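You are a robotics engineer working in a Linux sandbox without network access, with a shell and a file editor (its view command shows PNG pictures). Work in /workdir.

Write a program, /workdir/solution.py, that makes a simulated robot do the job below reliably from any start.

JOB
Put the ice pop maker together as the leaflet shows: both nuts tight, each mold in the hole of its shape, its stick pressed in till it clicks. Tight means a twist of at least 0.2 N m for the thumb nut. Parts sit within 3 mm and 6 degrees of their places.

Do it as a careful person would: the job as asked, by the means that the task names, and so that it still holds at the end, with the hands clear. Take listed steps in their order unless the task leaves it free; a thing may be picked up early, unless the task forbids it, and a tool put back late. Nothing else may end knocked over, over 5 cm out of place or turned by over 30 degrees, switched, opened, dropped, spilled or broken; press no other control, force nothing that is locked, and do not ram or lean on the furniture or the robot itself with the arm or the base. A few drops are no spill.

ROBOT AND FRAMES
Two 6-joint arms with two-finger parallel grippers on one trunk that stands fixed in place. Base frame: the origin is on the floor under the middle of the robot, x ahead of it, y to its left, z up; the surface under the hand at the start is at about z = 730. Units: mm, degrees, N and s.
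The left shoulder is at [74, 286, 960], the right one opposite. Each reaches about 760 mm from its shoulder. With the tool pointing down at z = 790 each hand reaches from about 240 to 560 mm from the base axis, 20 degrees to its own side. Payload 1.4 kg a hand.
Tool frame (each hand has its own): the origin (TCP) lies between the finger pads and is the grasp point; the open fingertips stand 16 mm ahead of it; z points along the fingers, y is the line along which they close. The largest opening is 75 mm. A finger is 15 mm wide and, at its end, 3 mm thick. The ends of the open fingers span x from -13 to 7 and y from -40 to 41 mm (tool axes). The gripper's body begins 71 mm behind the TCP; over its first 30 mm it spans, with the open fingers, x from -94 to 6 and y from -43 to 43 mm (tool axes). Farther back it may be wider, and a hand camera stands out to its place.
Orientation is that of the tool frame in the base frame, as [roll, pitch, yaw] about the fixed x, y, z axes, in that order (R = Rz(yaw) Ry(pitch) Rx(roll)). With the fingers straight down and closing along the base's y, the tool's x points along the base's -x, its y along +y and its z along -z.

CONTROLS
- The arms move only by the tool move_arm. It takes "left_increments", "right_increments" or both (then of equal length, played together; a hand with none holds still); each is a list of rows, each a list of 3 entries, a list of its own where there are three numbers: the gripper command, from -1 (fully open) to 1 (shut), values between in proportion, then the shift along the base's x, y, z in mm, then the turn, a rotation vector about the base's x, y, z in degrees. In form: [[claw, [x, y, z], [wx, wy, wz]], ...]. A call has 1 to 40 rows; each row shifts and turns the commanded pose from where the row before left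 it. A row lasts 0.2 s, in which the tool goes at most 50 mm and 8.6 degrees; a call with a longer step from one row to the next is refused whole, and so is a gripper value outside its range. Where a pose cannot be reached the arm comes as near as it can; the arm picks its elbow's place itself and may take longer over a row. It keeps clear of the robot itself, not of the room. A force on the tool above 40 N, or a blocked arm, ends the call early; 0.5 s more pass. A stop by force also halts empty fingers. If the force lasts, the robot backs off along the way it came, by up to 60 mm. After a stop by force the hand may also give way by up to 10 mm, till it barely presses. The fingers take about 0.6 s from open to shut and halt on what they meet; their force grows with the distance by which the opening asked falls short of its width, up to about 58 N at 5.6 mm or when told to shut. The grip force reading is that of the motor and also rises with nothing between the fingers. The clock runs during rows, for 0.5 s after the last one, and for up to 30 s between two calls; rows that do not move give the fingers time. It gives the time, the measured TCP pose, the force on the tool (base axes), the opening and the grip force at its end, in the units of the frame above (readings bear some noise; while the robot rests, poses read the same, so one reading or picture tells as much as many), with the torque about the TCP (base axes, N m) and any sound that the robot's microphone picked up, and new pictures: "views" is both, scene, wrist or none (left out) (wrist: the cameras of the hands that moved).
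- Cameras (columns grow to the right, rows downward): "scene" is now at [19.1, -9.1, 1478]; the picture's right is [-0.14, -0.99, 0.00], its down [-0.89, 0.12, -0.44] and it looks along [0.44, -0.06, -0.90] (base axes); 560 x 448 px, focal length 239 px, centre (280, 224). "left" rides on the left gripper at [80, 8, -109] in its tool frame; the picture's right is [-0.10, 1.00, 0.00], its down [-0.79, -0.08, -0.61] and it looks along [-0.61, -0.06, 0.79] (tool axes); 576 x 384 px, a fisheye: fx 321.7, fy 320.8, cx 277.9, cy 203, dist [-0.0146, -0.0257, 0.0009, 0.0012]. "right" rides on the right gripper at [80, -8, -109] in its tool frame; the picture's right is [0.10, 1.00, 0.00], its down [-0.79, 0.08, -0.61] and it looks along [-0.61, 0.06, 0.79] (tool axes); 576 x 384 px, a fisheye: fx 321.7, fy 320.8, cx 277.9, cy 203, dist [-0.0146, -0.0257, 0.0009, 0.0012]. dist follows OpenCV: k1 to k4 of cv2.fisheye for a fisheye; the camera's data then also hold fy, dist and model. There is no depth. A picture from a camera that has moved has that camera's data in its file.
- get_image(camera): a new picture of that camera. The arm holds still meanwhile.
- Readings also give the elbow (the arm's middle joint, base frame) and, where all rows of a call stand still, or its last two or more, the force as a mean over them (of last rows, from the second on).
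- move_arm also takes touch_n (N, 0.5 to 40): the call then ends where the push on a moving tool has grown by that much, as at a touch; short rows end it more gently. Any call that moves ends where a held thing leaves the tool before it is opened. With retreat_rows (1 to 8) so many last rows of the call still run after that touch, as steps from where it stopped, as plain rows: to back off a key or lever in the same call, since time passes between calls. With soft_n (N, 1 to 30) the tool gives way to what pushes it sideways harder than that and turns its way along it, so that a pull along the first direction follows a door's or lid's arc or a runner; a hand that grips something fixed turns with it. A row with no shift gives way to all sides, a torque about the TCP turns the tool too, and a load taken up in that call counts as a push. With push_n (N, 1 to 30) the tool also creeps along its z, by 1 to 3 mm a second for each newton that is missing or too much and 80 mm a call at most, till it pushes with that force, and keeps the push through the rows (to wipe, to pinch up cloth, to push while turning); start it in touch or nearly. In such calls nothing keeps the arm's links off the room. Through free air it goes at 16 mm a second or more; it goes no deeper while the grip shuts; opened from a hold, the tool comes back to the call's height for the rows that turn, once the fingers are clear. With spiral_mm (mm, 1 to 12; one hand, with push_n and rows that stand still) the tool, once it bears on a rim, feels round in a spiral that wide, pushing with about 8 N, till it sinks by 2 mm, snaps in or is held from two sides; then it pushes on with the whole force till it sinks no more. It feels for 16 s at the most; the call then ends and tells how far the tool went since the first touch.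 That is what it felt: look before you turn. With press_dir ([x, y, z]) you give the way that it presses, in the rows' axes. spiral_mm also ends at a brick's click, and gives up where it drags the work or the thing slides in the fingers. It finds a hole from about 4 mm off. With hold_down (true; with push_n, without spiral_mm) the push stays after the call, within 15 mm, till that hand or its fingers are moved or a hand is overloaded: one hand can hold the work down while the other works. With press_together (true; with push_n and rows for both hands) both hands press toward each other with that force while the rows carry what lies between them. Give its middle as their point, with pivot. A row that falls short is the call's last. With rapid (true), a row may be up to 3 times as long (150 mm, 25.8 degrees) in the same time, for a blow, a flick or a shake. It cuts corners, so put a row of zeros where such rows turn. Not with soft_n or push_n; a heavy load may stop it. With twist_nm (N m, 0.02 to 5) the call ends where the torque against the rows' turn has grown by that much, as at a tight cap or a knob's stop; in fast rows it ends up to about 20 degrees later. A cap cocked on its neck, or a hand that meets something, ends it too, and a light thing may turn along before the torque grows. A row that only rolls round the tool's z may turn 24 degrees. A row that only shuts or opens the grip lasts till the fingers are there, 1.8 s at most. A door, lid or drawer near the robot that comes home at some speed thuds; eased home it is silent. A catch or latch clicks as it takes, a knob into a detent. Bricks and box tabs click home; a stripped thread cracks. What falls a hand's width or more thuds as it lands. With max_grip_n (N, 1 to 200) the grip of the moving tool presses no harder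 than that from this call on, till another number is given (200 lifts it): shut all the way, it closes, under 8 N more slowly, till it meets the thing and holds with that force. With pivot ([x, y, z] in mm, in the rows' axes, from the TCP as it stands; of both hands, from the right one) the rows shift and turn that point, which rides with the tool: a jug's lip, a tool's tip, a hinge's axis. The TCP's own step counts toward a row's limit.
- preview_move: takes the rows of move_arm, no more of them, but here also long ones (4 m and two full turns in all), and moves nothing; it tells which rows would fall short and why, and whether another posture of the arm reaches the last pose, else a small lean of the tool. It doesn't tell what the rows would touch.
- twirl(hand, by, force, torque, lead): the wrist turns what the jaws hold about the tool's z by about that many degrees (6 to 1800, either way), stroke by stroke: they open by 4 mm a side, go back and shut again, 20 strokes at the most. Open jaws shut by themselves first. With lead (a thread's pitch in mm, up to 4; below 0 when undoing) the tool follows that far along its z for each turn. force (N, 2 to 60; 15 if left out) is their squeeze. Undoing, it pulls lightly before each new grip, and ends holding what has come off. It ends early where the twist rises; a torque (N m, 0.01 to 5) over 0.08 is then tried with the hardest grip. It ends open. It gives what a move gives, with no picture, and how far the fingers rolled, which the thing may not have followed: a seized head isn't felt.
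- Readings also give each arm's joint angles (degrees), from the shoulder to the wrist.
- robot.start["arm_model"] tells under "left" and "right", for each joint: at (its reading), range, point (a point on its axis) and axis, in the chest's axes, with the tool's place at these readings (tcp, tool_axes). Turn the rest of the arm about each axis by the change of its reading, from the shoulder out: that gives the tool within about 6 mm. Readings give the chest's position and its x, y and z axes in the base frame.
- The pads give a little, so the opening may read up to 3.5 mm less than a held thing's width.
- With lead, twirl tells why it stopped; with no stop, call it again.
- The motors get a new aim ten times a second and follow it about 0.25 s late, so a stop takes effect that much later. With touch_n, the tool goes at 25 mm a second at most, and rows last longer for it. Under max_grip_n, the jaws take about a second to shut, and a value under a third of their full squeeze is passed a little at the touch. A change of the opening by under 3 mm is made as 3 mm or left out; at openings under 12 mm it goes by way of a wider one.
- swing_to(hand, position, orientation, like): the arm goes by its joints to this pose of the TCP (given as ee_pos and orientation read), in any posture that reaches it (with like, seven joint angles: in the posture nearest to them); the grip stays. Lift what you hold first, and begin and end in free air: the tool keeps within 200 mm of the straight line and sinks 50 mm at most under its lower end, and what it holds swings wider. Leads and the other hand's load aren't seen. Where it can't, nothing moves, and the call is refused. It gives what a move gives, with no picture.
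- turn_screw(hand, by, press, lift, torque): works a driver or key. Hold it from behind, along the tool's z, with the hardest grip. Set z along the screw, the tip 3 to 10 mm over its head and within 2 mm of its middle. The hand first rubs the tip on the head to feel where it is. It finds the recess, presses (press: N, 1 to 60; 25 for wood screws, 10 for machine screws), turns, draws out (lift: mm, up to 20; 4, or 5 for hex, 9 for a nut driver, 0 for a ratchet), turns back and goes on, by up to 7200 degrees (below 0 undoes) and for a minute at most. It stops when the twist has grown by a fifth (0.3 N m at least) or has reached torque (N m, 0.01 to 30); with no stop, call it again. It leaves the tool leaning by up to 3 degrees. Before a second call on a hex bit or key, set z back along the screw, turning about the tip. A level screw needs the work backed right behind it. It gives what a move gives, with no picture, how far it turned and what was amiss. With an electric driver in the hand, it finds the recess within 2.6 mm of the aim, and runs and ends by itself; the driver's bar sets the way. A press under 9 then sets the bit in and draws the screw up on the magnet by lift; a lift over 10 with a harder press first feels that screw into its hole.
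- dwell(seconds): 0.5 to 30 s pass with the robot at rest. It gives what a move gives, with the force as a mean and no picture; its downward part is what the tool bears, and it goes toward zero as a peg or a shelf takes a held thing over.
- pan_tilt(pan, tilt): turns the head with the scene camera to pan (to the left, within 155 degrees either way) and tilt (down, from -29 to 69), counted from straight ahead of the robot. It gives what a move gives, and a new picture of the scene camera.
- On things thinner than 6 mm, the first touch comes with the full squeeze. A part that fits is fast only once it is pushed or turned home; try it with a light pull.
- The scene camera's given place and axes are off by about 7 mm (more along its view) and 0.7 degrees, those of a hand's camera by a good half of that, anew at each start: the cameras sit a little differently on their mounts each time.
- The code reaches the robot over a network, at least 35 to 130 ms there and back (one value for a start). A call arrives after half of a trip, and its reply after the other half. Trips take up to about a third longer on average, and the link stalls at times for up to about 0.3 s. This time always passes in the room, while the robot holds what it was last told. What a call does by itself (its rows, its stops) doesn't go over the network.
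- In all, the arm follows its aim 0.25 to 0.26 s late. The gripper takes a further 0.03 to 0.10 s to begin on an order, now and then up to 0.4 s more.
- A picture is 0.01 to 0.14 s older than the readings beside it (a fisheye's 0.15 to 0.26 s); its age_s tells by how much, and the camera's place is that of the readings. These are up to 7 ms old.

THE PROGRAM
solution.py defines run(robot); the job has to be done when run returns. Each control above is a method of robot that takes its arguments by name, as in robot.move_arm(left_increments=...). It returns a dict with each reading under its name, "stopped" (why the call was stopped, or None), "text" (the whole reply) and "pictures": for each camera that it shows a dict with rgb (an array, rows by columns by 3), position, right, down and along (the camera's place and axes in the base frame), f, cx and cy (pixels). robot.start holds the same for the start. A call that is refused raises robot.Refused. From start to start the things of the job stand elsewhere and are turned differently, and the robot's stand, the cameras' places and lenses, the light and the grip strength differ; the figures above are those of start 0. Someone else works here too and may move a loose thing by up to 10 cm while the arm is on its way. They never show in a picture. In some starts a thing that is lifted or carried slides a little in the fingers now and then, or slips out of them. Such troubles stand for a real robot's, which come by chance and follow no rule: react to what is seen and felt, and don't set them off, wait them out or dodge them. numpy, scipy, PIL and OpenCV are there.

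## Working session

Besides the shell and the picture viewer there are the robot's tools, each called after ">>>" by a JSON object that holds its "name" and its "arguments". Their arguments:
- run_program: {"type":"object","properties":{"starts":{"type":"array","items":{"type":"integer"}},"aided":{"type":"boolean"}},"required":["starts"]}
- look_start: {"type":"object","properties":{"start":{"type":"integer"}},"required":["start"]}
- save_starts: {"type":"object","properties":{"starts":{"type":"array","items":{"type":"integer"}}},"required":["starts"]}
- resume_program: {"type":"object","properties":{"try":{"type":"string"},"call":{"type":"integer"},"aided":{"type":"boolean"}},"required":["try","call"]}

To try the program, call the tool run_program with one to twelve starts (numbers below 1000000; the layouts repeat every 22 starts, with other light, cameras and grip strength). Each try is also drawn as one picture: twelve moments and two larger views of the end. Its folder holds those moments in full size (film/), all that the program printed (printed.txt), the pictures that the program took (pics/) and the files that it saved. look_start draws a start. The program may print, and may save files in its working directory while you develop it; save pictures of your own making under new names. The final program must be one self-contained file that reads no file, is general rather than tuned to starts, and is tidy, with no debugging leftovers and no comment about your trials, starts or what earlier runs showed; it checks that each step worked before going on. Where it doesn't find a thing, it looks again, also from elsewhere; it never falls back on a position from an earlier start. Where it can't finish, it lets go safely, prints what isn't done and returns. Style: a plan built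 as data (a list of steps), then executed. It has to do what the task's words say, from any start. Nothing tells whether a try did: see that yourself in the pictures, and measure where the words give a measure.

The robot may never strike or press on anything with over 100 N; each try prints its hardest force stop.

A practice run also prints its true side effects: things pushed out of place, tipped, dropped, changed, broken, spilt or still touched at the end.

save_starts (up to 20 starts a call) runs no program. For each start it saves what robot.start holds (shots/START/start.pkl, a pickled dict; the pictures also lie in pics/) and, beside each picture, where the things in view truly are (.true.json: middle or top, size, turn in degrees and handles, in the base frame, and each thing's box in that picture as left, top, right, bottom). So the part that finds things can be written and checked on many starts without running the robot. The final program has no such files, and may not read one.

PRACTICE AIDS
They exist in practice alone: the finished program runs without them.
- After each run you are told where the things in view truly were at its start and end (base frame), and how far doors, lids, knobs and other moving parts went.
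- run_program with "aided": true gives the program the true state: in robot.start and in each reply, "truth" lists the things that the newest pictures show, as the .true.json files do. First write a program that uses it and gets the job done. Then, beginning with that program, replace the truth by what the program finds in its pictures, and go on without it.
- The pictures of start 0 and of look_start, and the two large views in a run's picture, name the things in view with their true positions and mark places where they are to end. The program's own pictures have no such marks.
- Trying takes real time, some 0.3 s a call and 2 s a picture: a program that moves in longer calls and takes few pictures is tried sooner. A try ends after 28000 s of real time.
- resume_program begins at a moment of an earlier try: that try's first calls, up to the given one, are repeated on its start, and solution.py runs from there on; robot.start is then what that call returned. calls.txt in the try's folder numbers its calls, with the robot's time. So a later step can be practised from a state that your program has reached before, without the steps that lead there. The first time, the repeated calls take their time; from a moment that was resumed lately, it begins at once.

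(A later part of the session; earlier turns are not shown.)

```bash
cd /workdir; cat src/c_camera.py src/d_world.py
```

```text
# ------------------------------------------------------------------ pictures and edges

# For each colour: a feature that is high on it (u and v are red less green and green less blue,
# as shares of their sum), the least value that it has on the thing, and its least drop at the outline.
COLOURS = {
    "red": (lambda u, v, light: u - 0.6 * abs(v), 0.12, 0.08),
    "green": (lambda u, v, light: np.minimum(-u, v), 0.06, 0.07),
    "yellow": (lambda u, v, light: v - 0.3 * u.clip(0) + 2 * (u + 0.02).clip(None, 0), 0.165, 0.06),
    "blue": (lambda u, v, light: 0.6 * u.clip(None, 0) - v, 0.06, 0.04),
    "sky": (lambda u, v, light: -u - 2 * v.clip(0), 0.06, 0.05),
    "white": (lambda u, v, light: 0.3 * np.minimum(light, 0.35) - abs(u) - 0.4 * abs(v), 0.048, 0.022),
    "wood": (lambda u, v, light: v - 0.5 * abs(u) + 0.04 * light, 0.068, 0.03),
    "dark": (lambda u, v, light: -0.4 * light - abs(u) - abs(v), -0.26, 0.06),
}
FAR = 1e5


def feature(colour, rgb):
    red, green, blue = np.moveaxis(rgb, -1, 0)
    total = red + green + blue + 12
    return COLOURS[colour][0]((red - green) / total, (green - blue) / total, total / 777)


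def ramp(value, low, high):
    return np.clip((value - low) / (high - low), 0, 1)


def sample(image, pixels, how=cv2.INTER_LINEAR):
    """The image's values at an array of pixels (rows x columns x 2)."""
    return cv2.remap(image, pixels.astype(np.float32), None, how, borderMode=cv2.BORDER_REPLICATE)


class Picture:
    """A picture with its lens; T is the camera's pose."""

    def __init__(self, name, data):
        self.name, self.rgb = name, data["rgb"].astype(np.float32)
        self.focal = np.array([data["f"], data.get("fy", data["f"])])
        self.middle = np.array([data["cx"], data["cy"]])
        self.lens = data.get("dist")
        self.size = np.array(self.rgb.shape[1::-1])
        R = Rotation.from_matrix(np.c_[data["right"], data["down"], data["along"]]).as_matrix()
        self.told = self.T = pose(R, data["position"])
        self.cover = np.full(self.rgb.shape[:2], FAR, np.float32)

    def bent(self, a):
        k, square = self.lens, a * a
        return a * (1 + square * (k[0] + square * (k[1] + square * (k[2] + square * k[3]))))

    def pixels(self, points):
        p = (points - self.T[:3, 3]) @ self.T[:3, :3]
        if self.lens is None:
            return p[..., :2] / np.maximum(p[..., 2:], 1) * self.focal + self.middle
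        off = np.hypot(p[..., 0], p[..., 1]) + 1e-9
        scale = self.bent(np.minimum(np.arctan2(off, p[..., 2]), 1.5)) / off
        return p[..., :2] * scale[..., None] * self.focal + self.middle

    def rays(self, pixels):
        flat = (pixels - self.middle) / self.focal
        if self.lens is None:
            return unit(np.c_[flat, np.ones(len(flat))]) @ self.T[:3, :3].T
        a = off = norm(flat) + 1e-9
        for _ in range(8):
            a = a + off - self.bent(a)
        return np.c_[flat * (np.sin(a) / off)[:, None], np.cos(a)] @ self.T[:3, :3].T

    def at_height(self, pixels, z):
        rays = self.rays(pixels)
        return self.T[:3, 3] + rays * ((z - self.T[2, 3]) / np.minimum(rays[:, 2], -1e-3))[:, None]

    def hide(self, clouds, margin):
        """Notes that convex pieces of the robot, each a cloud of points, hide what lies behind them."""
        for cloud in clouds:
            cloud = cloud[unit(cloud - self.T[:3, 3]) @ self.T[:3, 2] > 0.1]
            if len(cloud) > 2:
                outline = cv2.convexHull(self.pixels(cloud).clip(-2000, 2000).round().astype(np.int32))
                mask = cv2.fillConvexPoly(np.zeros(self.cover.shape, np.uint8), outline, 1)
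                mask = cv2.polylines(mask, [outline], True, 1, 2 * margin) > 0
                self.cover[mask] = np.minimum(self.cover[mask], norm(cloud - self.T[:3, 3]).min())

    def shows(self, pixels, distances):
        """Whether what lies that far off at these pixels is in the picture and not behind the robot."""
        inside = ((pixels > 4) & (pixels < self.size - 5)).all(-1)
        if self.lens is not None:
            inside &= norm((pixels - self.middle) / self.focal) < 0.98
        whole = np.clip(pixels + 0.5, 0, self.size - 1).astype(int)
        return inside & (self.cover[whole[..., 1], whole[..., 0]] > distances)


def depth_of(shape, T, eye, rays):
    """How far rays from the eye go before they meet a shape at pose T."""
    depth = np.full(len(rays), np.inf)
    to_centre = apply(T, shape.centre) - eye
    near = to_centre @ to_centre - (rays @ to_centre) ** 2 < (shape.radius + 1) ** 2
    if near.any():
        depth[near] = shape.depth(apply(invert(T), eye), rays[near] @ T[:3, :3])
    return depth


class Edges:
    """The edges of a shape that a picture should show: outlines, and borders of lit top faces."""

    def __init__(self, picture, shape, T, others):
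        self.picture, self.shape = picture, shape
        eye = picture.T[:3, 3]
        to_eye = apply(invert(T), eye) - shape.points
        front_a, front_b = (to_eye * shape.faces_a).sum(1) > 0, (to_eye * shape.faces_b).sum(1) > 0
        up_a, up_b = shape.faces_a @ T[2, :3], shape.faces_b @ T[2, :3]
        outline = front_a != front_b
        lit = (np.maximum(up_a * front_a, up_b * front_b) > 0.8) & (abs(up_a - up_b) > 0.6)
        i = np.flatnonzero(outline | lit)
        points = apply(T, shape.points[i])
        shown = picture.shows(picture.pixels(points), norm(points - eye))
        i, points = i[shown], points[shown]
        distance, rays = norm(points - eye), unit(points - eye)
        darker = (shape.faces_a[i] - shape.faces_b[i]) * np.sign(up_b - up_a)[i, None]
        away = np.where(outline[i, None], shape.faces_a[i] + shape.faces_b[i], darker) @ T[:3, :3].T
        across = np.cross(rays, shape.tangents[i] @ T[:3, :3].T)
        spacing = norm(across) * shape.shares[i] * shape.step * picture.focal[0] / distance
        across = unit(across) * np.sign((across * away).sum(1))[:, None]
        outer = unit(rays + across * 2.5 / picture.focal[0])
        seen = depth_of(shape, T, eye, rays) > distance - 1.5
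        behind = depth_of(shape, T, eye, outer)
        alike = np.isfinite(behind)
        for other, T_other in others:
            j = np.flatnonzero(seen)
            both = depth_of(other, T_other, eye, np.vstack([rays[j], outer[j]])).reshape(2, -1)
            seen[j] = (both[0] > distance[j] - 1.5) & (both[1] > distance[j] - 8)
            alike[j] = np.where(both[1] < behind[j], other.colour == shape.colour, alike[j])
            behind[j] = np.minimum(behind[j], both[1])
        by_colour = outline[i] & ~alike
        self.index, self.by_colour = i, by_colour
        self.across, self.weights = across @ T[:3, :3], np.minimum(spacing / 4, 1.0)
        self.keep(seen & (by_colour | lit[i]))

    def keep(self, which):
        self.index, self.by_colour = self.index[which], self.by_colour[which]
        self.across, self.weights = self.across[which], self.weights[which]

    def search(self, T, covariance, limit):
        """Looks across each edge for steps of the right kind, as far as the pose is in doubt."""
        picture, shape = self.picture, self.shape
        points = apply(T, shape.points[self.index])
        pixels = picture.pixels(points)
        slopes = np.stack([picture.pixels(points + 0.01 * axis) - pixels for axis in (X, Y, Z)], 2) / 0.01
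        along = unit((slopes @ (shape.tangents[self.index] @ T[:3, :3].T)[..., None])[..., 0])
        normal = along[:, ::-1] * (1, -1)
        normal *= np.sign((normal * (slopes @ (self.across @ T[:3, :3].T)[..., None])[..., 0]).sum(1))[:, None]
        slopes = (normal[..., None] * slopes).sum(1)
        J = self.jacobian = np.c_[slopes, np.cross(points - apply(T, shape.centre), slopes) * RAD, self.by_colour]
        self.reach = math.ceil(np.clip(2.2 * np.sqrt(np.percentile((J @ covariance * J).sum(1), 90)), 3, limit))
        offsets = np.arange(-self.reach - 2.5, self.reach + 2.6, 0.5)
        line = pixels[:, None] + normal[:, None] * offsets[:, None]
        rgb = sum(sample(picture.rgb, line + along[:, None] * aside, cv2.INTER_CUBIC) for aside in (-1.2, 0, 1.2)) / 3
        rgb = rgb.clip(0)
        step = rgb[:, 5:-3] - rgb[:, 3:-5]
        strength = np.where(self.by_colour[:, None], norm(step), -step.sum(2) / math.sqrt(3))
        value, (least, drop) = feature(shape.colour, rgb), COLOURS[shape.colour][1:]
        inside, outside = value[:, 1:-9], value[:, 9:-1]
        gate = np.where(self.by_colour[:, None], ramp(inside - outside, drop / 2, drop), 1.0)
        gate *= ramp(np.maximum(inside, value[:, 3:-7]), least - drop / 2, least)
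        gate *= picture.shows(line[:, 5:-5], norm(points - picture.T[:3, 3])[:, None])
        before, peak, after = strength[:, :-2], strength[:, 1:-1], strength[:, 2:]
        top = (peak > before) & (peak >= after)
        self.found = offsets[5:-5] + top * 0.25 * (before - after) / np.minimum(before - 2 * peak + after, -1e-6)
        self.trust = top * gate * ramp(peak, 3, 12) * (1 + peak / 30)
        best = np.argsort(-self.trust, axis=1)[:, :6]
        self.found, self.trust = np.take_along_axis(self.found, best, 1), np.take_along_axis(self.trust, best, 1)

    def match(self, expected, spread):
        """Where each edge most likely lies, given where it is expected, and its weight."""
        odds = self.trust * np.exp(-0.5 * ((self.found - expected[:, None]) / spread) ** 2)
        total = odds.sum(1) + 1e-9
        return (odds * self.found).sum(1) / total, self.weights * total / (total + 0.25)
# ------------------------------------------------------------------ the estimate of arms and things

LEVEL = np.array([1, 1, 0, 0, 0, 1.0])
BALL = unit(block((-1, 0, 1), (-1, 0, 1), (-1, 0, 1))[np.arange(27) != 13])


def read_pose(reply, hand):
    R = Rotation.from_euler("xyz", reply[hand + "_orientation"], degrees=True).as_matrix()
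    return pose(R, reply[hand + "_ee_pos"])


@functools.lru_cache(maxsize=None)
def clouds(shape):
    return [np.vstack([solid.corners, solid.skin(60)[0]]) for solid in shape.solids]


class Arm:
    """An arm's readings, and the errors that lie between them and the truth."""

    FOOT, ZERO, MOUNT, FLEX, PLAY, DRIFT = (slice(6 * k, 6 * k + 6) for k in range(6))
    TYPICAL = np.r_[np.zeros(18), 0, 0.04, 0.03, 0.28, 0.35, 0, 0.135, 0.17, 0.17, 0.14, 0.18, 0.05, np.zeros(6)]
    SPREAD = np.r_[9, 9, 9, 0.7, 0.7, 0.7, 1, 1.2, 1.2, 3, 3, 3, 3, 3, 3, 0.4, 0.4, 0.4,
                   0, 0.015, 0.02, 0.12, 0.2, 0, 0.04, 0.08, 0.08, 0.06, 0.06, 0.04, 0.04, 0.03, 0.04, 0.07, 0.07, 0.07]
    BENDING = np.array([0.15, 0.15, 0.2, 0.35, 0.35, 0.35])
    MASSES = np.array([1.4, 1.0, 0.45, 0.4, 0.7])

    def __init__(self, hand, first, reply):
        self.hand, self.slot = hand, np.arange(first, first + 36)
        self.errors = self.TYPICAL.copy()
        self.q, self.slack, self.load = joints(hand, read_pose(reply, hand))[0], np.zeros(6), None
        self.read(reply)

    def read(self, reply):
        """Takes a reply's readings; returns how far the joints went."""
        self.reading, self.opening = read_pose(reply, self.hand), reply[self.hand + "_gripper_width"]
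        travel = joints(self.hand, self.reading)[0] - self.q
        self.q, self.slack = self.q + travel, np.clip(self.slack + travel / 0.135, -1, 1)
        return norm(travel)

    def strains(self, q, slack):
        """The torque of gravity on each joint, and the side of its play at which the joint rests."""
        T, points, axes = links(self.hand, q)
        centres = np.vstack([(points[1:5] + points[2:]) / 2, apply(T, (-40, 0, -90))])
        weights = np.triu(np.tile(self.MASSES, (6, 1)), -1) * 9.81e-3
        arms = weights @ centres - weights.sum(1)[:, None] * points
        torques = axes[:, 1] * arms[:, 0] - axes[:, 0] * arms[:, 1]
        side = np.tanh(torques / 0.1)
        return torques, side - (1 - abs(side)) * slack

    def bias(self, q, slack):
        torques, side = self.strains(q, slack)
        e = self.errors
        return e[self.ZERO] + e[self.DRIFT] + e[self.FLEX] * torques + e[self.PLAY] * side

    @property
    def foot(self):
        return twist(self.errors[self.FOOT], ARM_FOOT[self.hand])

    def true(self, q, slack):
        return self.foot @ links(self.hand, q + self.bias(q, slack))[0]

    @property
    def T(self):
        return self.true(self.q, self.slack)

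    def nearly(self, q):
        """The tool's true poses at some joint readings, near enough for planning."""
        return self.foot @ links(self.hand, q + self.offset)[0]

    def balls(self, q):
        return apply(self.foot, arm_balls(self.hand, q + self.offset).reshape(-1, 3)).reshape(*q.shape[:-1], -1, 3)

    @property
    def offset(self):
        return self.bias(self.q, self.slack)

    def solve(self, T):
        """The joint readings, near enough for planning, at which the tool is truly at T, and their room."""
        q, room = joints(self.hand, invert(self.foot) @ T)
        q = q - self.offset
        return q, np.minimum(room, np.minimum(q - JOINT_RANGE[:, 0], JOINT_RANGE[:, 1] - q).min(-1))

    def reading_for(self, T):
        """What the arm will read when its tool has gone from here to the true pose T."""
        true = joints(self.hand, invert(self.foot) @ T)[0]
        way = true - self.q - self.bias(self.q, self.slack)
        slack = np.clip(self.slack + way / 0.06, -1, 1)
        return links(self.hand, true - self.bias(self.q + way, slack))[0]

    def jacobian(self, about):
        """How the errors shift and turn the tool, about a point."""
        _, points, axes = links(self.hand, self.q + self.errors[self.ZERO])
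        each = np.c_[np.cross(axes, about - points) * RAD, axes].T
        torques, side = self.strains(self.q, self.slack)
        return np.hstack([carried(ARM_FOOT[self.hand], about), each, np.zeros((6, 6)), each * torques, each * side, each])

    def fingers(self):
        return [(FINGERS[side], self.T @ pose(at=Y * side * self.opening / 2)) for side in (1, -1)]


class Body:
    """A thing at pose T. While a hand holds it, grip is its pose in the tool's frame."""

    def __init__(self, kind, slot):
        self.kind, self.shape, self.slot = kind, SHAPES[kind], slot
        self.T, self.arm, self.grip = np.eye(4), None, None
        self.support = self.evidence = 0.0

    @property
    def centre(self):
        return apply(self.T, self.shape.centre)


class World:
    """Arms, scene camera and things, with the covariance of their errors (a Kalman filter)."""

    CAMERA = np.arange(72, 78)

    def __init__(self, reply):
        self.arms = {hand: Arm(hand, 36 * k, reply) for k, hand in enumerate(HANDS)}
        self.scene, self.bodies = np.zeros(6), []
        self.table, self.floor = np.array([[150.0, -700], [800, 700]]), TABLE
        self.casts = {name: [] for name in ("scene", *HANDS)}
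        self.P = np.diag(np.r_[Arm.SPREAD, Arm.SPREAD, 5, 5, 8, 0.7, 0.7, 0.7] ** 2)
        self.add("platform", np.eye(4), np.array([1, 1, 2, 0.1, 0.1, 0.1]))

    def read(self, reply):
        for arm in self.arms.values():
            kept, i = math.exp(-arm.read(reply) / 20), arm.slot[Arm.DRIFT]
            arm.errors[Arm.DRIFT] *= kept
            self.P[i] *= kept
            self.P[:, i] *= kept
            self.P[i, i] += (1 - kept ** 2) * Arm.SPREAD[Arm.DRIFT] ** 2
        self.refresh()

    def refresh(self):
        for body in self.bodies:
            if body.arm:
                body.T = body.arm.T @ body.grip

    def all(self, kind):
        return [body for body in self.bodies if kind in body.kind]

    def one(self, kind):
        return next(iter(self.all(kind)), None)

    def add(self, kind, T, spread):
        body = Body(kind, len(self.P) + np.arange(6))
        self.P = np.pad(self.P, (0, 6))
        self.bodies.append(body)
        self.put(body, T, spread)
        return body

    def remove(self, body):
        kept = np.setdiff1d(np.arange(len(self.P)), body.slot)
        self.P = self.P[np.ix_(kept, kept)]
        self.bodies.remove(body)
        for other in self.bodies:
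            other.slot = np.searchsorted(kept, other.slot)

    def put(self, body, T, spread, arm=None, axes=np.eye(3), about=None):
        """Starts a thing's estimate anew, at rest or in an arm's hand."""
        if body.arm and body.arm.load is body:
            body.arm.load = None
        body.T, body.arm = T, arm
        if arm:
            body.grip, arm.load = invert(arm.T) @ T, body
        self.P[body.slot] = self.P[:, body.slot] = 0
        self.loosen([body], spread, axes, about)

    def pass_to(self, body, arm):
        """Notes that a thing rides with an arm from now on, or with none."""
        before = self.jacobian(body, body.centre)
        if body.arm and body.arm.load is body:
            body.arm.load = None
        body.arm = arm
        if arm:
            body.grip, arm.load = invert(arm.T) @ body.T, body
        after, G = self.jacobian(body, body.centre), np.eye(len(self.P))
        G[body.slot] += np.linalg.solve(after[:, body.slot], before - after)
        self.P = G @ self.P @ G.T

    def tie(self, body, T, holder, spread, axes, about):
        """Takes in that an arm or a thing keeps a thing at T, give or take spread along and about some axes."""
        H = self.jacobian(body, about)
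        if isinstance(holder, Arm):
            H[:, holder.slot] -= holder.jacobian(about)
        else:
            H -= self.jacobian(holder, about)
        way = T @ invert(body.T)
        self.learn(in_axes(axes.T) @ H, in_axes(axes.T) @ np.r_[apply(way, about) - about, turn_of(way[:3, :3])], spread)

    def jolt(self, arm):
        """Allows that an arm bends under a load, or springs back from one."""
        i = arm.slot[Arm.DRIFT]
        self.P[i, i] += Arm.BENDING ** 2

    def loosen(self, bodies, spread, axes=np.eye(3), about=None):
        """Allows that things may have shifted and turned together by about that much."""
        G = np.zeros((len(self.P), 6))
        for body in bodies:
            lever = carried(bodies[0].centre if about is None else about, body.centre)
            G[body.slot] = in_axes(body.T[:3, :3].T) @ lever @ in_axes(axes) * spread
        self.P += G @ G.T

    def jacobian(self, body, about):
        """How the errors shift and turn a thing, about a point."""
        H = np.zeros((6, len(self.P)))
        H[:, body.slot] = carried(body.centre, about) @ in_axes(body.T[:3, :3])
        if body.arm:
            H[:, body.arm.slot] = body.arm.jacobian(about)
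        return H

    def camera_jacobian(self, picture, about, moving=True):
        H, arm = np.zeros((6, len(self.P))), self.arms.get(picture.name)
        if arm and moving:
            H[:, arm.slot] = arm.jacobian(about)
        slot = arm.slot[Arm.MOUNT] if arm else self.CAMERA
        H[:, slot] = carried(picture.T[:3, 3], about) @ in_axes(picture.T[:3, :3])
        return H

    def correct(self, change):
        for arm in self.arms.values():
            arm.errors += change[arm.slot]
        self.scene += change[self.CAMERA]
        for body in self.bodies:
            own = twist(change[body.slot], body.shape.centre)
            body.T = body.T @ own
            if body.arm:
                body.grip = body.grip @ own
        self.refresh()

    def learn(self, H, surprise, noise):
        """Takes in that H times the errors is known to be surprise, give or take noise."""
        gain = np.linalg.solve(H @ self.P @ H.T + np.diag(np.square(noise)), H @ self.P).T
        self.correct(gain @ surprise)
        self.P -= gain @ H @ self.P

    def picture(self, name, data):
        """A picture just taken, with the robot's own parts in it marked."""
        picture = Picture(name, data)
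        if name in self.arms:
            arm = self.arms[name]
            picture.q, picture.slack, picture.tool = arm.q, arm.slack, arm.T
            picture.mount = invert(arm.reading) @ picture.told
        self.aim(picture)
        self.mask(picture)
        self.balance(picture)
        return picture

    def balance(self, picture):
        """Takes a camera's colour cast out, going by the robot's own grey parts."""
        if picture.name in self.arms:
            patch = block((7,), np.linspace(8, 13, 5), np.linspace(-50, -28, 12))
            fingers = zip(self.arms[picture.name].fingers(), (1, -1))
            grey = np.vstack([apply(T, patch * (1, side, 1)) for (_, T), side in fingers])
        else:
            grey = block(np.linspace(60, 140, 8), np.linspace(-200, 200, 30), (859,))
        colours = sample(picture.rgb, picture.pixels(grey)[None])[0]
        self.casts[picture.name].append(np.median(colours / (colours.mean(1, keepdims=True) + 1e-3), 0))
        picture.rgb /= np.median(self.casts[picture.name], 0).clip(0.85, 1.15).astype(np.float32)

    def aim(self, picture):
        arm = self.arms.get(picture.name)
        if arm:
            picture.T = arm.true(picture.q, picture.slack) @ picture.mount @ twist(arm.errors[Arm.MOUNT])
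        else:
            picture.T = picture.told @ twist(self.scene)

    def mask(self, picture):
        picture.cover[:] = FAR
        for arm in self.arms.values():
            own = arm.hand == picture.name
            pieces = arm.fingers() + [(PALM, arm.T), (CAMERA, arm.T)][:1 if own else 2]
            picture.hide([apply(T, cloud) for shape, T in pieces for cloud in clouds(shape)], 2 if own else 3)
            if not own:
                picture.hide([centre + BALL * ARM_BALL for centre in arm.balls(arm.q)], 3)

    def sights(self, pictures, bodies, current, with_fingers):
        """For each thing in each picture: the thing, its edges, its pose, and how the errors move it there."""
        for picture in pictures:
            self.aim(picture)
            for body in bodies:
                others = [(other.shape, other.T) for other in self.bodies if other is not body]
                edges = Edges(picture, body.shape, body.T, others)
                if edges.weights.sum() > 4:
                    H = self.jacobian(body, body.centre)
                    yield body, edges, body.T, H - self.camera_jacobian(picture, body.centre) * current
            if with_fingers and picture.name in self.arms:
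                for shape, T in self.arms[picture.name].fingers():
                    bare = copy.copy(picture)
                    bare.cover = np.full_like(picture.cover, FAR)
                    edges = Edges(bare, shape, T, [])
                    edges.keep(edges.by_colour & (shape.points[edges.index, 2] > -25))
                    yield None, edges, T, -self.camera_jacobian(picture, apply(T, shape.centre), moving=False)

    def fit(self, pictures, bodies=None, current=True, with_fingers=False):
        """Refines the estimate by the edges in pictures; those that are not current leave the arms alone."""
        bodies = [body for body in self.bodies if body.kind != "leaflet"] if bodies is None else bodies
        total, limit, absent = np.zeros(len(self.P)), 40.0, []
        for body in bodies:
            body.support = body.evidence = 0.0
        for _ in range(6):
            sights = [sight for sight in self.sights(pictures, bodies, current, with_fingers) if sight[0] not in absent]
            if not sights:
                self.correct(-total)
                return
            H = np.vstack([np.vstack([sight[3], np.zeros(len(self.P))]) for sight in sights])
            own = [0.12, 0.12, 0.12, 0.12, 0.12, 0.12, 0.2] if current else [0.6, 0.6, 0.6, 0.3, 0.3, 0.3, 0.2]
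            S = H @ self.P @ H.T + np.diag(np.tile(own, len(sights)) ** 2)
            blocks = [slice(7 * k, 7 * k + 7) for k in range(len(sights))]
            for (_, edges, T, _), k in zip(sights, blocks):
                edges.search(T, S[k, k], limit)
            pull, strength, supports = anneal([sight[1] for sight in sights], blocks, S, H @ total)
            change = self.P @ H.T @ pull - total
            self.correct(change)
            total += change
            moved = max(abs(sight[1].jacobian @ (H[k] @ change)).max() for sight, k in zip(sights, blocks))
            for body in set(sight[0] for sight in sights) - {None}:
                mine = np.array([each for sight, each in zip(sights, supports) if sight[0] is body])
                body.support, body.evidence = mine[:, 0].sum() / mine[:, 1].sum(), mine[:, 1].sum()
            doubted = [body for body in bodies if body not in absent and body.evidence and body.support < 0.3]
            if limit < 40:
                absent += doubted
            if moved < 1.5 and not doubted:
                break
            limit = float(np.clip(moved, 3, limit / 2))
        self.P -= self.P @ H.T @ np.linalg.solve(np.eye(len(S)) + strength @ S, strength) @ H @ self.P
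        self.P = (self.P + self.P.T) / 2
        for picture in pictures:
            self.aim(picture)


def anneal(all_edges, blocks, S, already):
    """Matches edges ever more strictly. S is the covariance of their shifts, already what was applied."""
    shift, strength, drive = np.zeros(len(S)), np.zeros_like(S), np.zeros(len(S))
    for share in np.linspace(0, 1, 9):
        supports = []
        for edges, k in zip(all_edges, blocks):
            J, spread = edges.jacobian, (0.55 * edges.reach) ** (1 - share) * 0.7 ** share
            found, weights = edges.match(J @ shift[k], spread)
            supports.append((weights.sum(), edges.weights.sum()))
            weights = weights * ramp(weights.sum() / edges.weights.sum(), 0.15, 0.5) / spread ** 2
            strength[k, k] = J.T @ (J * weights[:, None])
            drive[k] = J.T @ (weights * found) + strength[k, k] @ already[k]
        pull = np.linalg.solve(np.eye(len(S)) + strength @ S, drive)
        shift = S @ pull - already
    return pull, strength, supports
```

```bash
cd /workdir; cat src/e_find.py src/f_space.py
```

```text
# ------------------------------------------------------------------ finding things

CHANCE = np.random.default_rng(0)
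VIVID = ("red", "green", "yellow", "blue")
LEANS = {"stick": (0, 104, 116), "mold": (0, 83, 180), "stand": (0, 90), "nut": (0, 90)}


def family(kind):
    return kind.split()[-1]


def spun(T, changes, about):
    """Poses that are shifted and turned in the base's axes, each about a point of its own frame."""
    R = Rotation.from_rotvec(changes[:, 3:], degrees=True).as_matrix() @ T[..., :3, :3]
    return pose(R, apply(T, about) + changes[:, :3] - R @ about)


class Sheet:
    """A picture, and what the known things explain of it."""

    def __init__(self, picture, table):
        self.picture = picture
        height, width = picture.cover.shape
        pixels = np.mgrid[0:width:2, 0:height:2].T.reshape(-1, 2) + 0.5
        self.rays, self.size = picture.rays(pixels), (width, height)
        self.depth, self.owner = np.full(len(pixels), FAR), np.full(len(pixels), "", object)
        self.open = picture.shows(np.mgrid[0:width, 0:height].T, 0)
        smooth = cv2.GaussianBlur(picture.rgb, (0, 0), 0.7)
        self.looks = {colour: ramp(feature(colour, smooth) - least, -drop / 3, drop / 3).astype(np.float32)
                      for colour, (_, least, drop) in COLOURS.items()}
        self.looks["sky"] *= 1 - self.looks["blue"]
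        self.looks["wood"] *= 1 - np.maximum(self.looks["yellow"], self.looks["green"])
        ground = picture.at_height(pixels, TABLE)
        self.off_table = self.whole(((ground[:, :2] < table[0]) | (ground[:, :2] > table[1])).any(1))
        self.pixel_area = self.whole(norm(ground - picture.T[:3, 3]) / picture.focal[0]) ** 2

    def whole(self, coarse):
        coarse = coarse.reshape(self.size[1] // 2, -1).astype(np.float32)
        return cv2.resize(coarse, self.size, interpolation=cv2.INTER_NEAREST)

    def paint(self, shape, T):
        depth = depth_of(shape, T, self.picture.T[:3, 3], self.rays)
        self.owner[depth < self.depth] = shape.colour
        self.depth = np.minimum(self.depth, depth)

    def tune(self, kind):
        """Rates each pixel for a thing of that kind: +1 if it calls for one, -1 if it rules one out."""
        colour = SHAPES[kind].colour
        hiding = VIVID + ("white",) * (colour == "wood")
        unexplained = {each: self.looks[each] * (1 - cv2.dilate(self.whole(self.owner == each), np.ones((5, 5))))
                       for each in (colour, *hiding)}
        other = np.max([unexplained[each] * (each != colour) for each in unexplained], 0)
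        if kind == "stand":
            patches = cv2.connectedComponents((unexplained[colour] * self.open > 0.3).astype(np.uint8))[1]
            areas = np.bincount(patches.ravel(), (self.pixel_area * (1 + 20 * self.off_table)).ravel())
            unexplained[colour] *= areas[patches] < 20000
        elif colour == "white":
            unexplained[colour] *= 1 - self.off_table * (self.whole(self.owner == "") > 0)
        self.rating = (unexplained[colour] - (1 - self.looks[colour]) * (1 - other)) * self.open
        self.layers = np.dstack([self.rating, np.minimum(self.whole(self.depth) + 5, self.picture.cover)])

    def rate(self, points):
        """The rating at points (rows x columns x 3), zero where they are hidden."""
        layers = sample(self.layers, self.picture.pixels(points).clip(-9, 999))
        return layers[..., 0] * (layers[..., 1] > norm(points - self.picture.T[:3, 3].astype(points.dtype)))


class Finder:
    """Looks in pictures for poses at which a thing covers the pixels of its colour that nothing else explains."""

    def __init__(self, world, pictures, without=()):
        self.world, self.pictures = world, pictures
        self.sheets = [Sheet(picture, world.table) for picture in pictures]
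        for body in world.bodies:
            if body not in without:
                self.paint(body)

    def paint(self, body):
        for sheet in self.sheets:
            sheet.paint(body.shape, body.T)

    def tune(self, kind):
        for sheet in self.sheets:
            sheet.tune(kind)

    def score(self, shape, poses, count=120):
        """For each pose, the area that speaks for it less that against it, and all of the area that speaks."""
        skin, normals, area = shape.skin(count)
        poses = poses.astype(np.float32)
        points = skin.astype(np.float32) @ poses[:, :3, :3].transpose(0, 2, 1) + poses[:, None, :3, 3]
        centres = apply(poses, shape.centre)
        total, speaking = np.zeros((2, len(poses)))
        for sheet in self.sheets:
            to_eye = sheet.picture.T[:3, 3] - centres
            i = np.flatnonzero(unit(to_eye) @ sheet.picture.T[:3, 2] < -0.4)
            if len(i):
                facing = ((unit(to_eye[i])[:, None] @ poses[i, :3, :3])[:, 0] @ normals.T).clip(0)
                rating = sheet.rate(points[i]) * facing
                weight = area * np.minimum(sheet.picture.focal[0] / norm(to_eye[i]), 1) ** 2
                total[i] += weight * rating.sum(1)
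                speaking[i] += weight * abs(rating).sum(1)
        sunk = np.maximum(TABLE - 3 - points[..., 2].min(1), 0)
        return total - sunk * speaking / 20, speaking

    def climb(self, shape, poses, spread, count=120, tumble=True):
        """The best pose near any of the given ones, by random steps that grow finer."""
        scores = self.score(shape, poses, count)[0]
        for kept, tries, rounds, scale in ((150, 1, 7, 1.0), (40, 3, 8, 0.7), (10, 10, 8, 0.4), (2, 40, 6, 0.2)):
            best = np.argsort(-scores)[:kept]
            poses, scores = poses[best], scores[best]
            for _ in range(rounds):
                trial = np.repeat(poses, tries, 0)
                steps = CHANCE.normal(size=(len(trial), 6)) * spread * scale * CHANCE.uniform(0.2, 1, (len(trial), 1))
                trial = spun(trial, steps, shape.centre)
                if tumble:
                    rolls = CHANCE.uniform(0, 180, len(trial)) * (CHANCE.random(len(trial)) < 0.3)
                    trial = trial @ pose(rot(Z, rolls))
                rated = self.score(shape, trial, count)[0].reshape(-1, tries)
                pick = rated.argmax(1) + tries * np.arange(len(poses))
                better = rated.max(1) > scores
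                poses[better], scores[better] = trial[pick[better]], rated.max(1)[better]
        T = poses[scores.argmax()]
        total, speaking = self.score(shape, T[None], count)
        return T, total[0], total[0] / max(speaking[0], 1)

    def level(self, kind, around, reach, turns=15):
        """A thing that lies level, within reach of the given pose."""
        self.tune(kind)
        changes = CHANCE.uniform(-1, 1, (1500, 6)) * np.r_[np.broadcast_to(reach, 2), 0, 0, 0, turns]
        shape = SHAPES[kind]
        return self.climb(shape, spun(around, changes, shape.centre), LEVEL * (20, 20, 0, 0, 0, 4), 300, False)

    def spots(self, low, high, count):
        """Points in a box at which the pictures agree on an unexplained thing of the colour."""
        spots = [np.zeros((0, 3))]
        for sheet in self.sheets:
            pixels = np.argwhere(sheet.rating > 0.6)[:, ::-1]
            if len(pixels):
                pixels = pixels[CHANCE.integers(len(pixels), size=30000 // len(self.sheets))]
                spots.append(sheet.picture.at_height(pixels, CHANCE.uniform(low[2], high[2], len(pixels))))
        spots = np.vstack(spots)
        spots = spots[((spots > low) & (spots < high)).all(1)]
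        if len(spots) < 10:
            return None
        votes = np.array([sheet.rate(spots[None])[0] for sheet in self.sheets])
        votes = np.minimum(votes.clip(0).sum(0), 3) + 1.5 * votes.clip(None, 0).sum(0)
        odds = np.exp(3 * (votes - votes.max()))
        return spots[CHANCE.choice(len(spots), count, p=odds / odds.sum())]

    def judge(self, kind, T):
        """Fits a pose to the edges. Gives the pose, and a merit that is zero unless the thing is there."""
        trial = self.world.add(kind, T, np.array([2, 2, 2, 3, 3, 5.0]))
        self.world.fit(self.pictures, [trial], current=False)
        self.world.remove(trial)
        total, speaking = self.score(trial.shape, trial.T[None], 400)
        there = trial.support > 0.45 and total[0] > max(0.45 * speaking[0], 100)
        return trial.T, total[0] * trial.support * there

    def loose(self, kind, low, high, count=1500):
        """The best pose of a part within a box, standing or lying, and its merit."""
        self.tune(kind)
        shape, spots, found = SHAPES[kind], self.spots(low, high, count), [(None, 0.0)]
        for lean in LEANS[family(kind)] if spots is not None else ():
            R = rot(Z, CHANCE.uniform(0, 360, count)) @ rot(Y, lean) @ rot(Z, 90 * CHANCE.integers(2, size=count))
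            skin = shape.skin(120)[0][CHANCE.integers(120, size=count)]
            poses = pose(R, spots - (R @ skin[..., None])[..., 0])
            T, total, share = self.climb(shape, poses, np.array([8, 8, 8, 5, 5, 18.0]))
            if share > 0.3:
                rolls = (0, 45, 90, 135) if kind == "round stick" else (0, 90) if kind == "square stick" else (0,)
                found += [self.judge(kind, T @ pose(rot(Z, roll))) for roll in rolls]
        return max(found, key=lambda each: each[1])
# ------------------------------------------------------------------ room to move

ROOMY = 30.0


def distances(shape, points, within):
    """The least distance from a shape for each row of points."""
    return shape.distance(points.reshape(-1, 3), within).reshape(len(points), -1).min(1)


def separation(a, b, relative):
    """The distance of shape a, at each of its poses in b's frame, from shape b; ROOMY at most."""
    return np.minimum(distances(b, apply(relative, a.probes), ROOMY),
                      distances(a, apply(invert(relative), b.probes), ROOMY))


def hand_pieces(opening):
    """The pieces of a hand: shape, pose in the tool's frame, and the extra room that each is given."""
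    fingers = [(FINGERS[side], pose(at=np.multiply.outer(opening, Y) * side / 2), 0) for side in (1, -1)]
    return fingers + [(PALM, np.eye(4), 3), (CAMERA, np.eye(4), 3)]


def hand_room(poses, openings, things):
    """The room between a hand at each of some poses and some shapes, each with its pose."""
    return np.min([separation(piece, shape, invert(T) @ poses @ local) - extra
                   for piece, local, extra in hand_pieces(openings) for shape, T in things], 0)


class Space:
    """What stands in the way of one arm. The other arm counts unless it is to make way."""

    def __init__(self, world, hand, without=(), alone=False):
        self.arm, self.balls, self.floor = world.arms[hand], np.zeros((0, 3)), world.floor
        self.things = [(MAST, np.eye(4))] + [
            (body.shape, body.T) for body in world.bodies
            if body not in without and body.arm is not self.arm and not (alone and body.arm)]
        if not alone:
            other = world.arms[OTHER[hand]]
            self.add_arm(other, other.T, other.opening)

    def add_arm(self, arm, T, opening):
        self.things += [(shape, T @ local) for shape, local, _ in hand_pieces(opening)]
        self.balls = arm.balls(arm.solve(T)[0])
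        return self

    def near(self, centres, radius):
        """The things that balls of that radius may come near, each with the indices of those balls."""
        for shape, T in self.things:
            local = (centres - T[:3, 3]) @ T[:3, :3]
            which = np.flatnonzero(norm(local - local.clip(shape.low, shape.high)) < radius + ROOMY)
            if len(which):
                yield shape, T, which, local[which]

    def piece_room(self, piece, poses):
        """The room that a shape has at each of some poses."""
        room = np.minimum((poses[:, 2, :3] @ piece.probes.T).min(1) + poses[:, 2, 3] - self.floor, ROOMY)
        for shape, T, which, _ in self.near(apply(poses, piece.centre), piece.radius):
            room[which] = np.minimum(room[which], separation(piece, shape, invert(T) @ poses[which]))
        return room

    def room(self, poses, opening=None, load=None):
        """The room that the arm has with its tool at each of some poses. load is a shape and its grip."""
        arm, poses = self.arm, np.asarray(poses)
        pieces = hand_pieces(arm.opening if opening is None else opening) + ([(*load, 0)] if load else [])
        balls = arm.balls(arm.solve(poses)[0])
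        others = np.concatenate([balls[:, :UPPER_BALLS], np.tile(self.balls, (len(poses), 1, 1))], 1)
        room = np.full(len(poses), ROOMY)
        for piece, local, extra in pieces:
            own = poses @ local
            to_arms = distances(piece, apply(invert(own), others), ARM_BALL + ROOMY) - ARM_BALL
            room = np.minimum(room, np.minimum(self.piece_room(piece, own) - extra, to_arms))
        moving = balls[:, 4:]
        centres, ball_room = moving.reshape(-1, 3), moving[..., 2].ravel() - self.floor
        for shape, _, which, local in self.near(centres, ARM_BALL):
            ball_room[which] = np.minimum(ball_room[which], shape.distance(local, ARM_BALL + ROOMY))
        if len(self.balls):
            ball_room = np.minimum(ball_room, cdist(centres, self.balls).min(1) - ARM_BALL)
        return np.minimum(room, ball_room.reshape(len(poses), -1).min(1) - ARM_BALL)

    def way(self, corners, load, wanted):
        """Whether the arm is free on straight lines between joint angles; near the ends it needs less room."""
        q = np.vstack([corners[:1]] + [np.linspace(a, b, 2 + int(strides(self.arm.hand, a, b) * 2.5))[1:]
                                       for a, b in zip(corners, corners[1:])])
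        poses = self.arm.nearly(q)
        room = self.room(poses, load=load)
        gone = np.r_[0, np.cumsum(norm(np.diff(poses[:, :3, 3], axis=0)))]
        needed = np.minimum(np.minimum(room[0] - 1.5 + 0.1 * gone, room[-1] - 1.5 + 0.1 * (gone[-1] - gone)), wanted)
        return (room >= needed).all()

    def route(self, T, wanted=20):
        """Joint angles through which the tool gets to T without touching anything, or None."""
        arm = self.arm
        load = arm.load and (arm.load.shape, arm.load.grip)
        goal = arm.solve(T)[0]
        if self.way(np.array([arm.q, goal]), load, wanted):
            return [arm.q, goal]
        count, routes = 150, []
        ends = np.array([arm.T, T])
        rise = CHANCE.uniform(0, 1, (count, 1)) * np.maximum(1030 - ends[:, 2, 3], 90)
        back = CHANCE.uniform(0, 1, (count, 2, 1)) ** 2 * 120 * ends[:, :3, 2]
        vias, slack = arm.solve(pose(ends[:, :3, :3], ends[:, :3, 3] + rise[..., None] * Z - back))
        for k, (first, second) in enumerate(vias):
            if slack[k].min() > 0:
                routes.append([arm.q, first, second, goal])
            middle = (arm.q + goal) / 2 + CHANCE.normal(size=6) * (25, 25, 25, 30, 25, 15) * CHANCE.uniform(0.2, 1.2)
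            if arm.solve(arm.nearly(middle))[1] > 3 and (abs(arm.solve(arm.nearly(middle))[0] - middle) < 1).all():
                routes += [[arm.q, middle, goal]] + [[arm.q, first, middle, second, goal]] * int(slack[k].min() > 0)
        routes.sort(key=lambda route: sum(strides(arm.hand, a, b) for a, b in zip(route, route[1:])))
        inner = np.vstack([route[1:-1] for route in routes])
        rooms = np.split(self.room(arm.nearly(inner), load=load), np.cumsum([len(route) - 2 for route in routes]))
        for route, room in zip(routes, rooms):
            if room.min() >= wanted and self.way(np.array(route), load, wanted):
                return route
        return self.route(T, wanted / 2) if wanted > 6 else None


def strides(hand, a, b):
    """How many rows of a call the way between two sets of joint angles takes at an easy pace."""
    poses = links(hand, np.linspace(a, b, 5))[0]
    cosines = ((poses[1:, :3, :3] * poses[:-1, :3, :3]).sum((1, 2)) - 1) / 2
    return max(norm(np.diff(poses[:, :3, 3], axis=0)).max() / 9, np.arccos(cosines.clip(-1, 1)).max() / RAD / 1.8)
```

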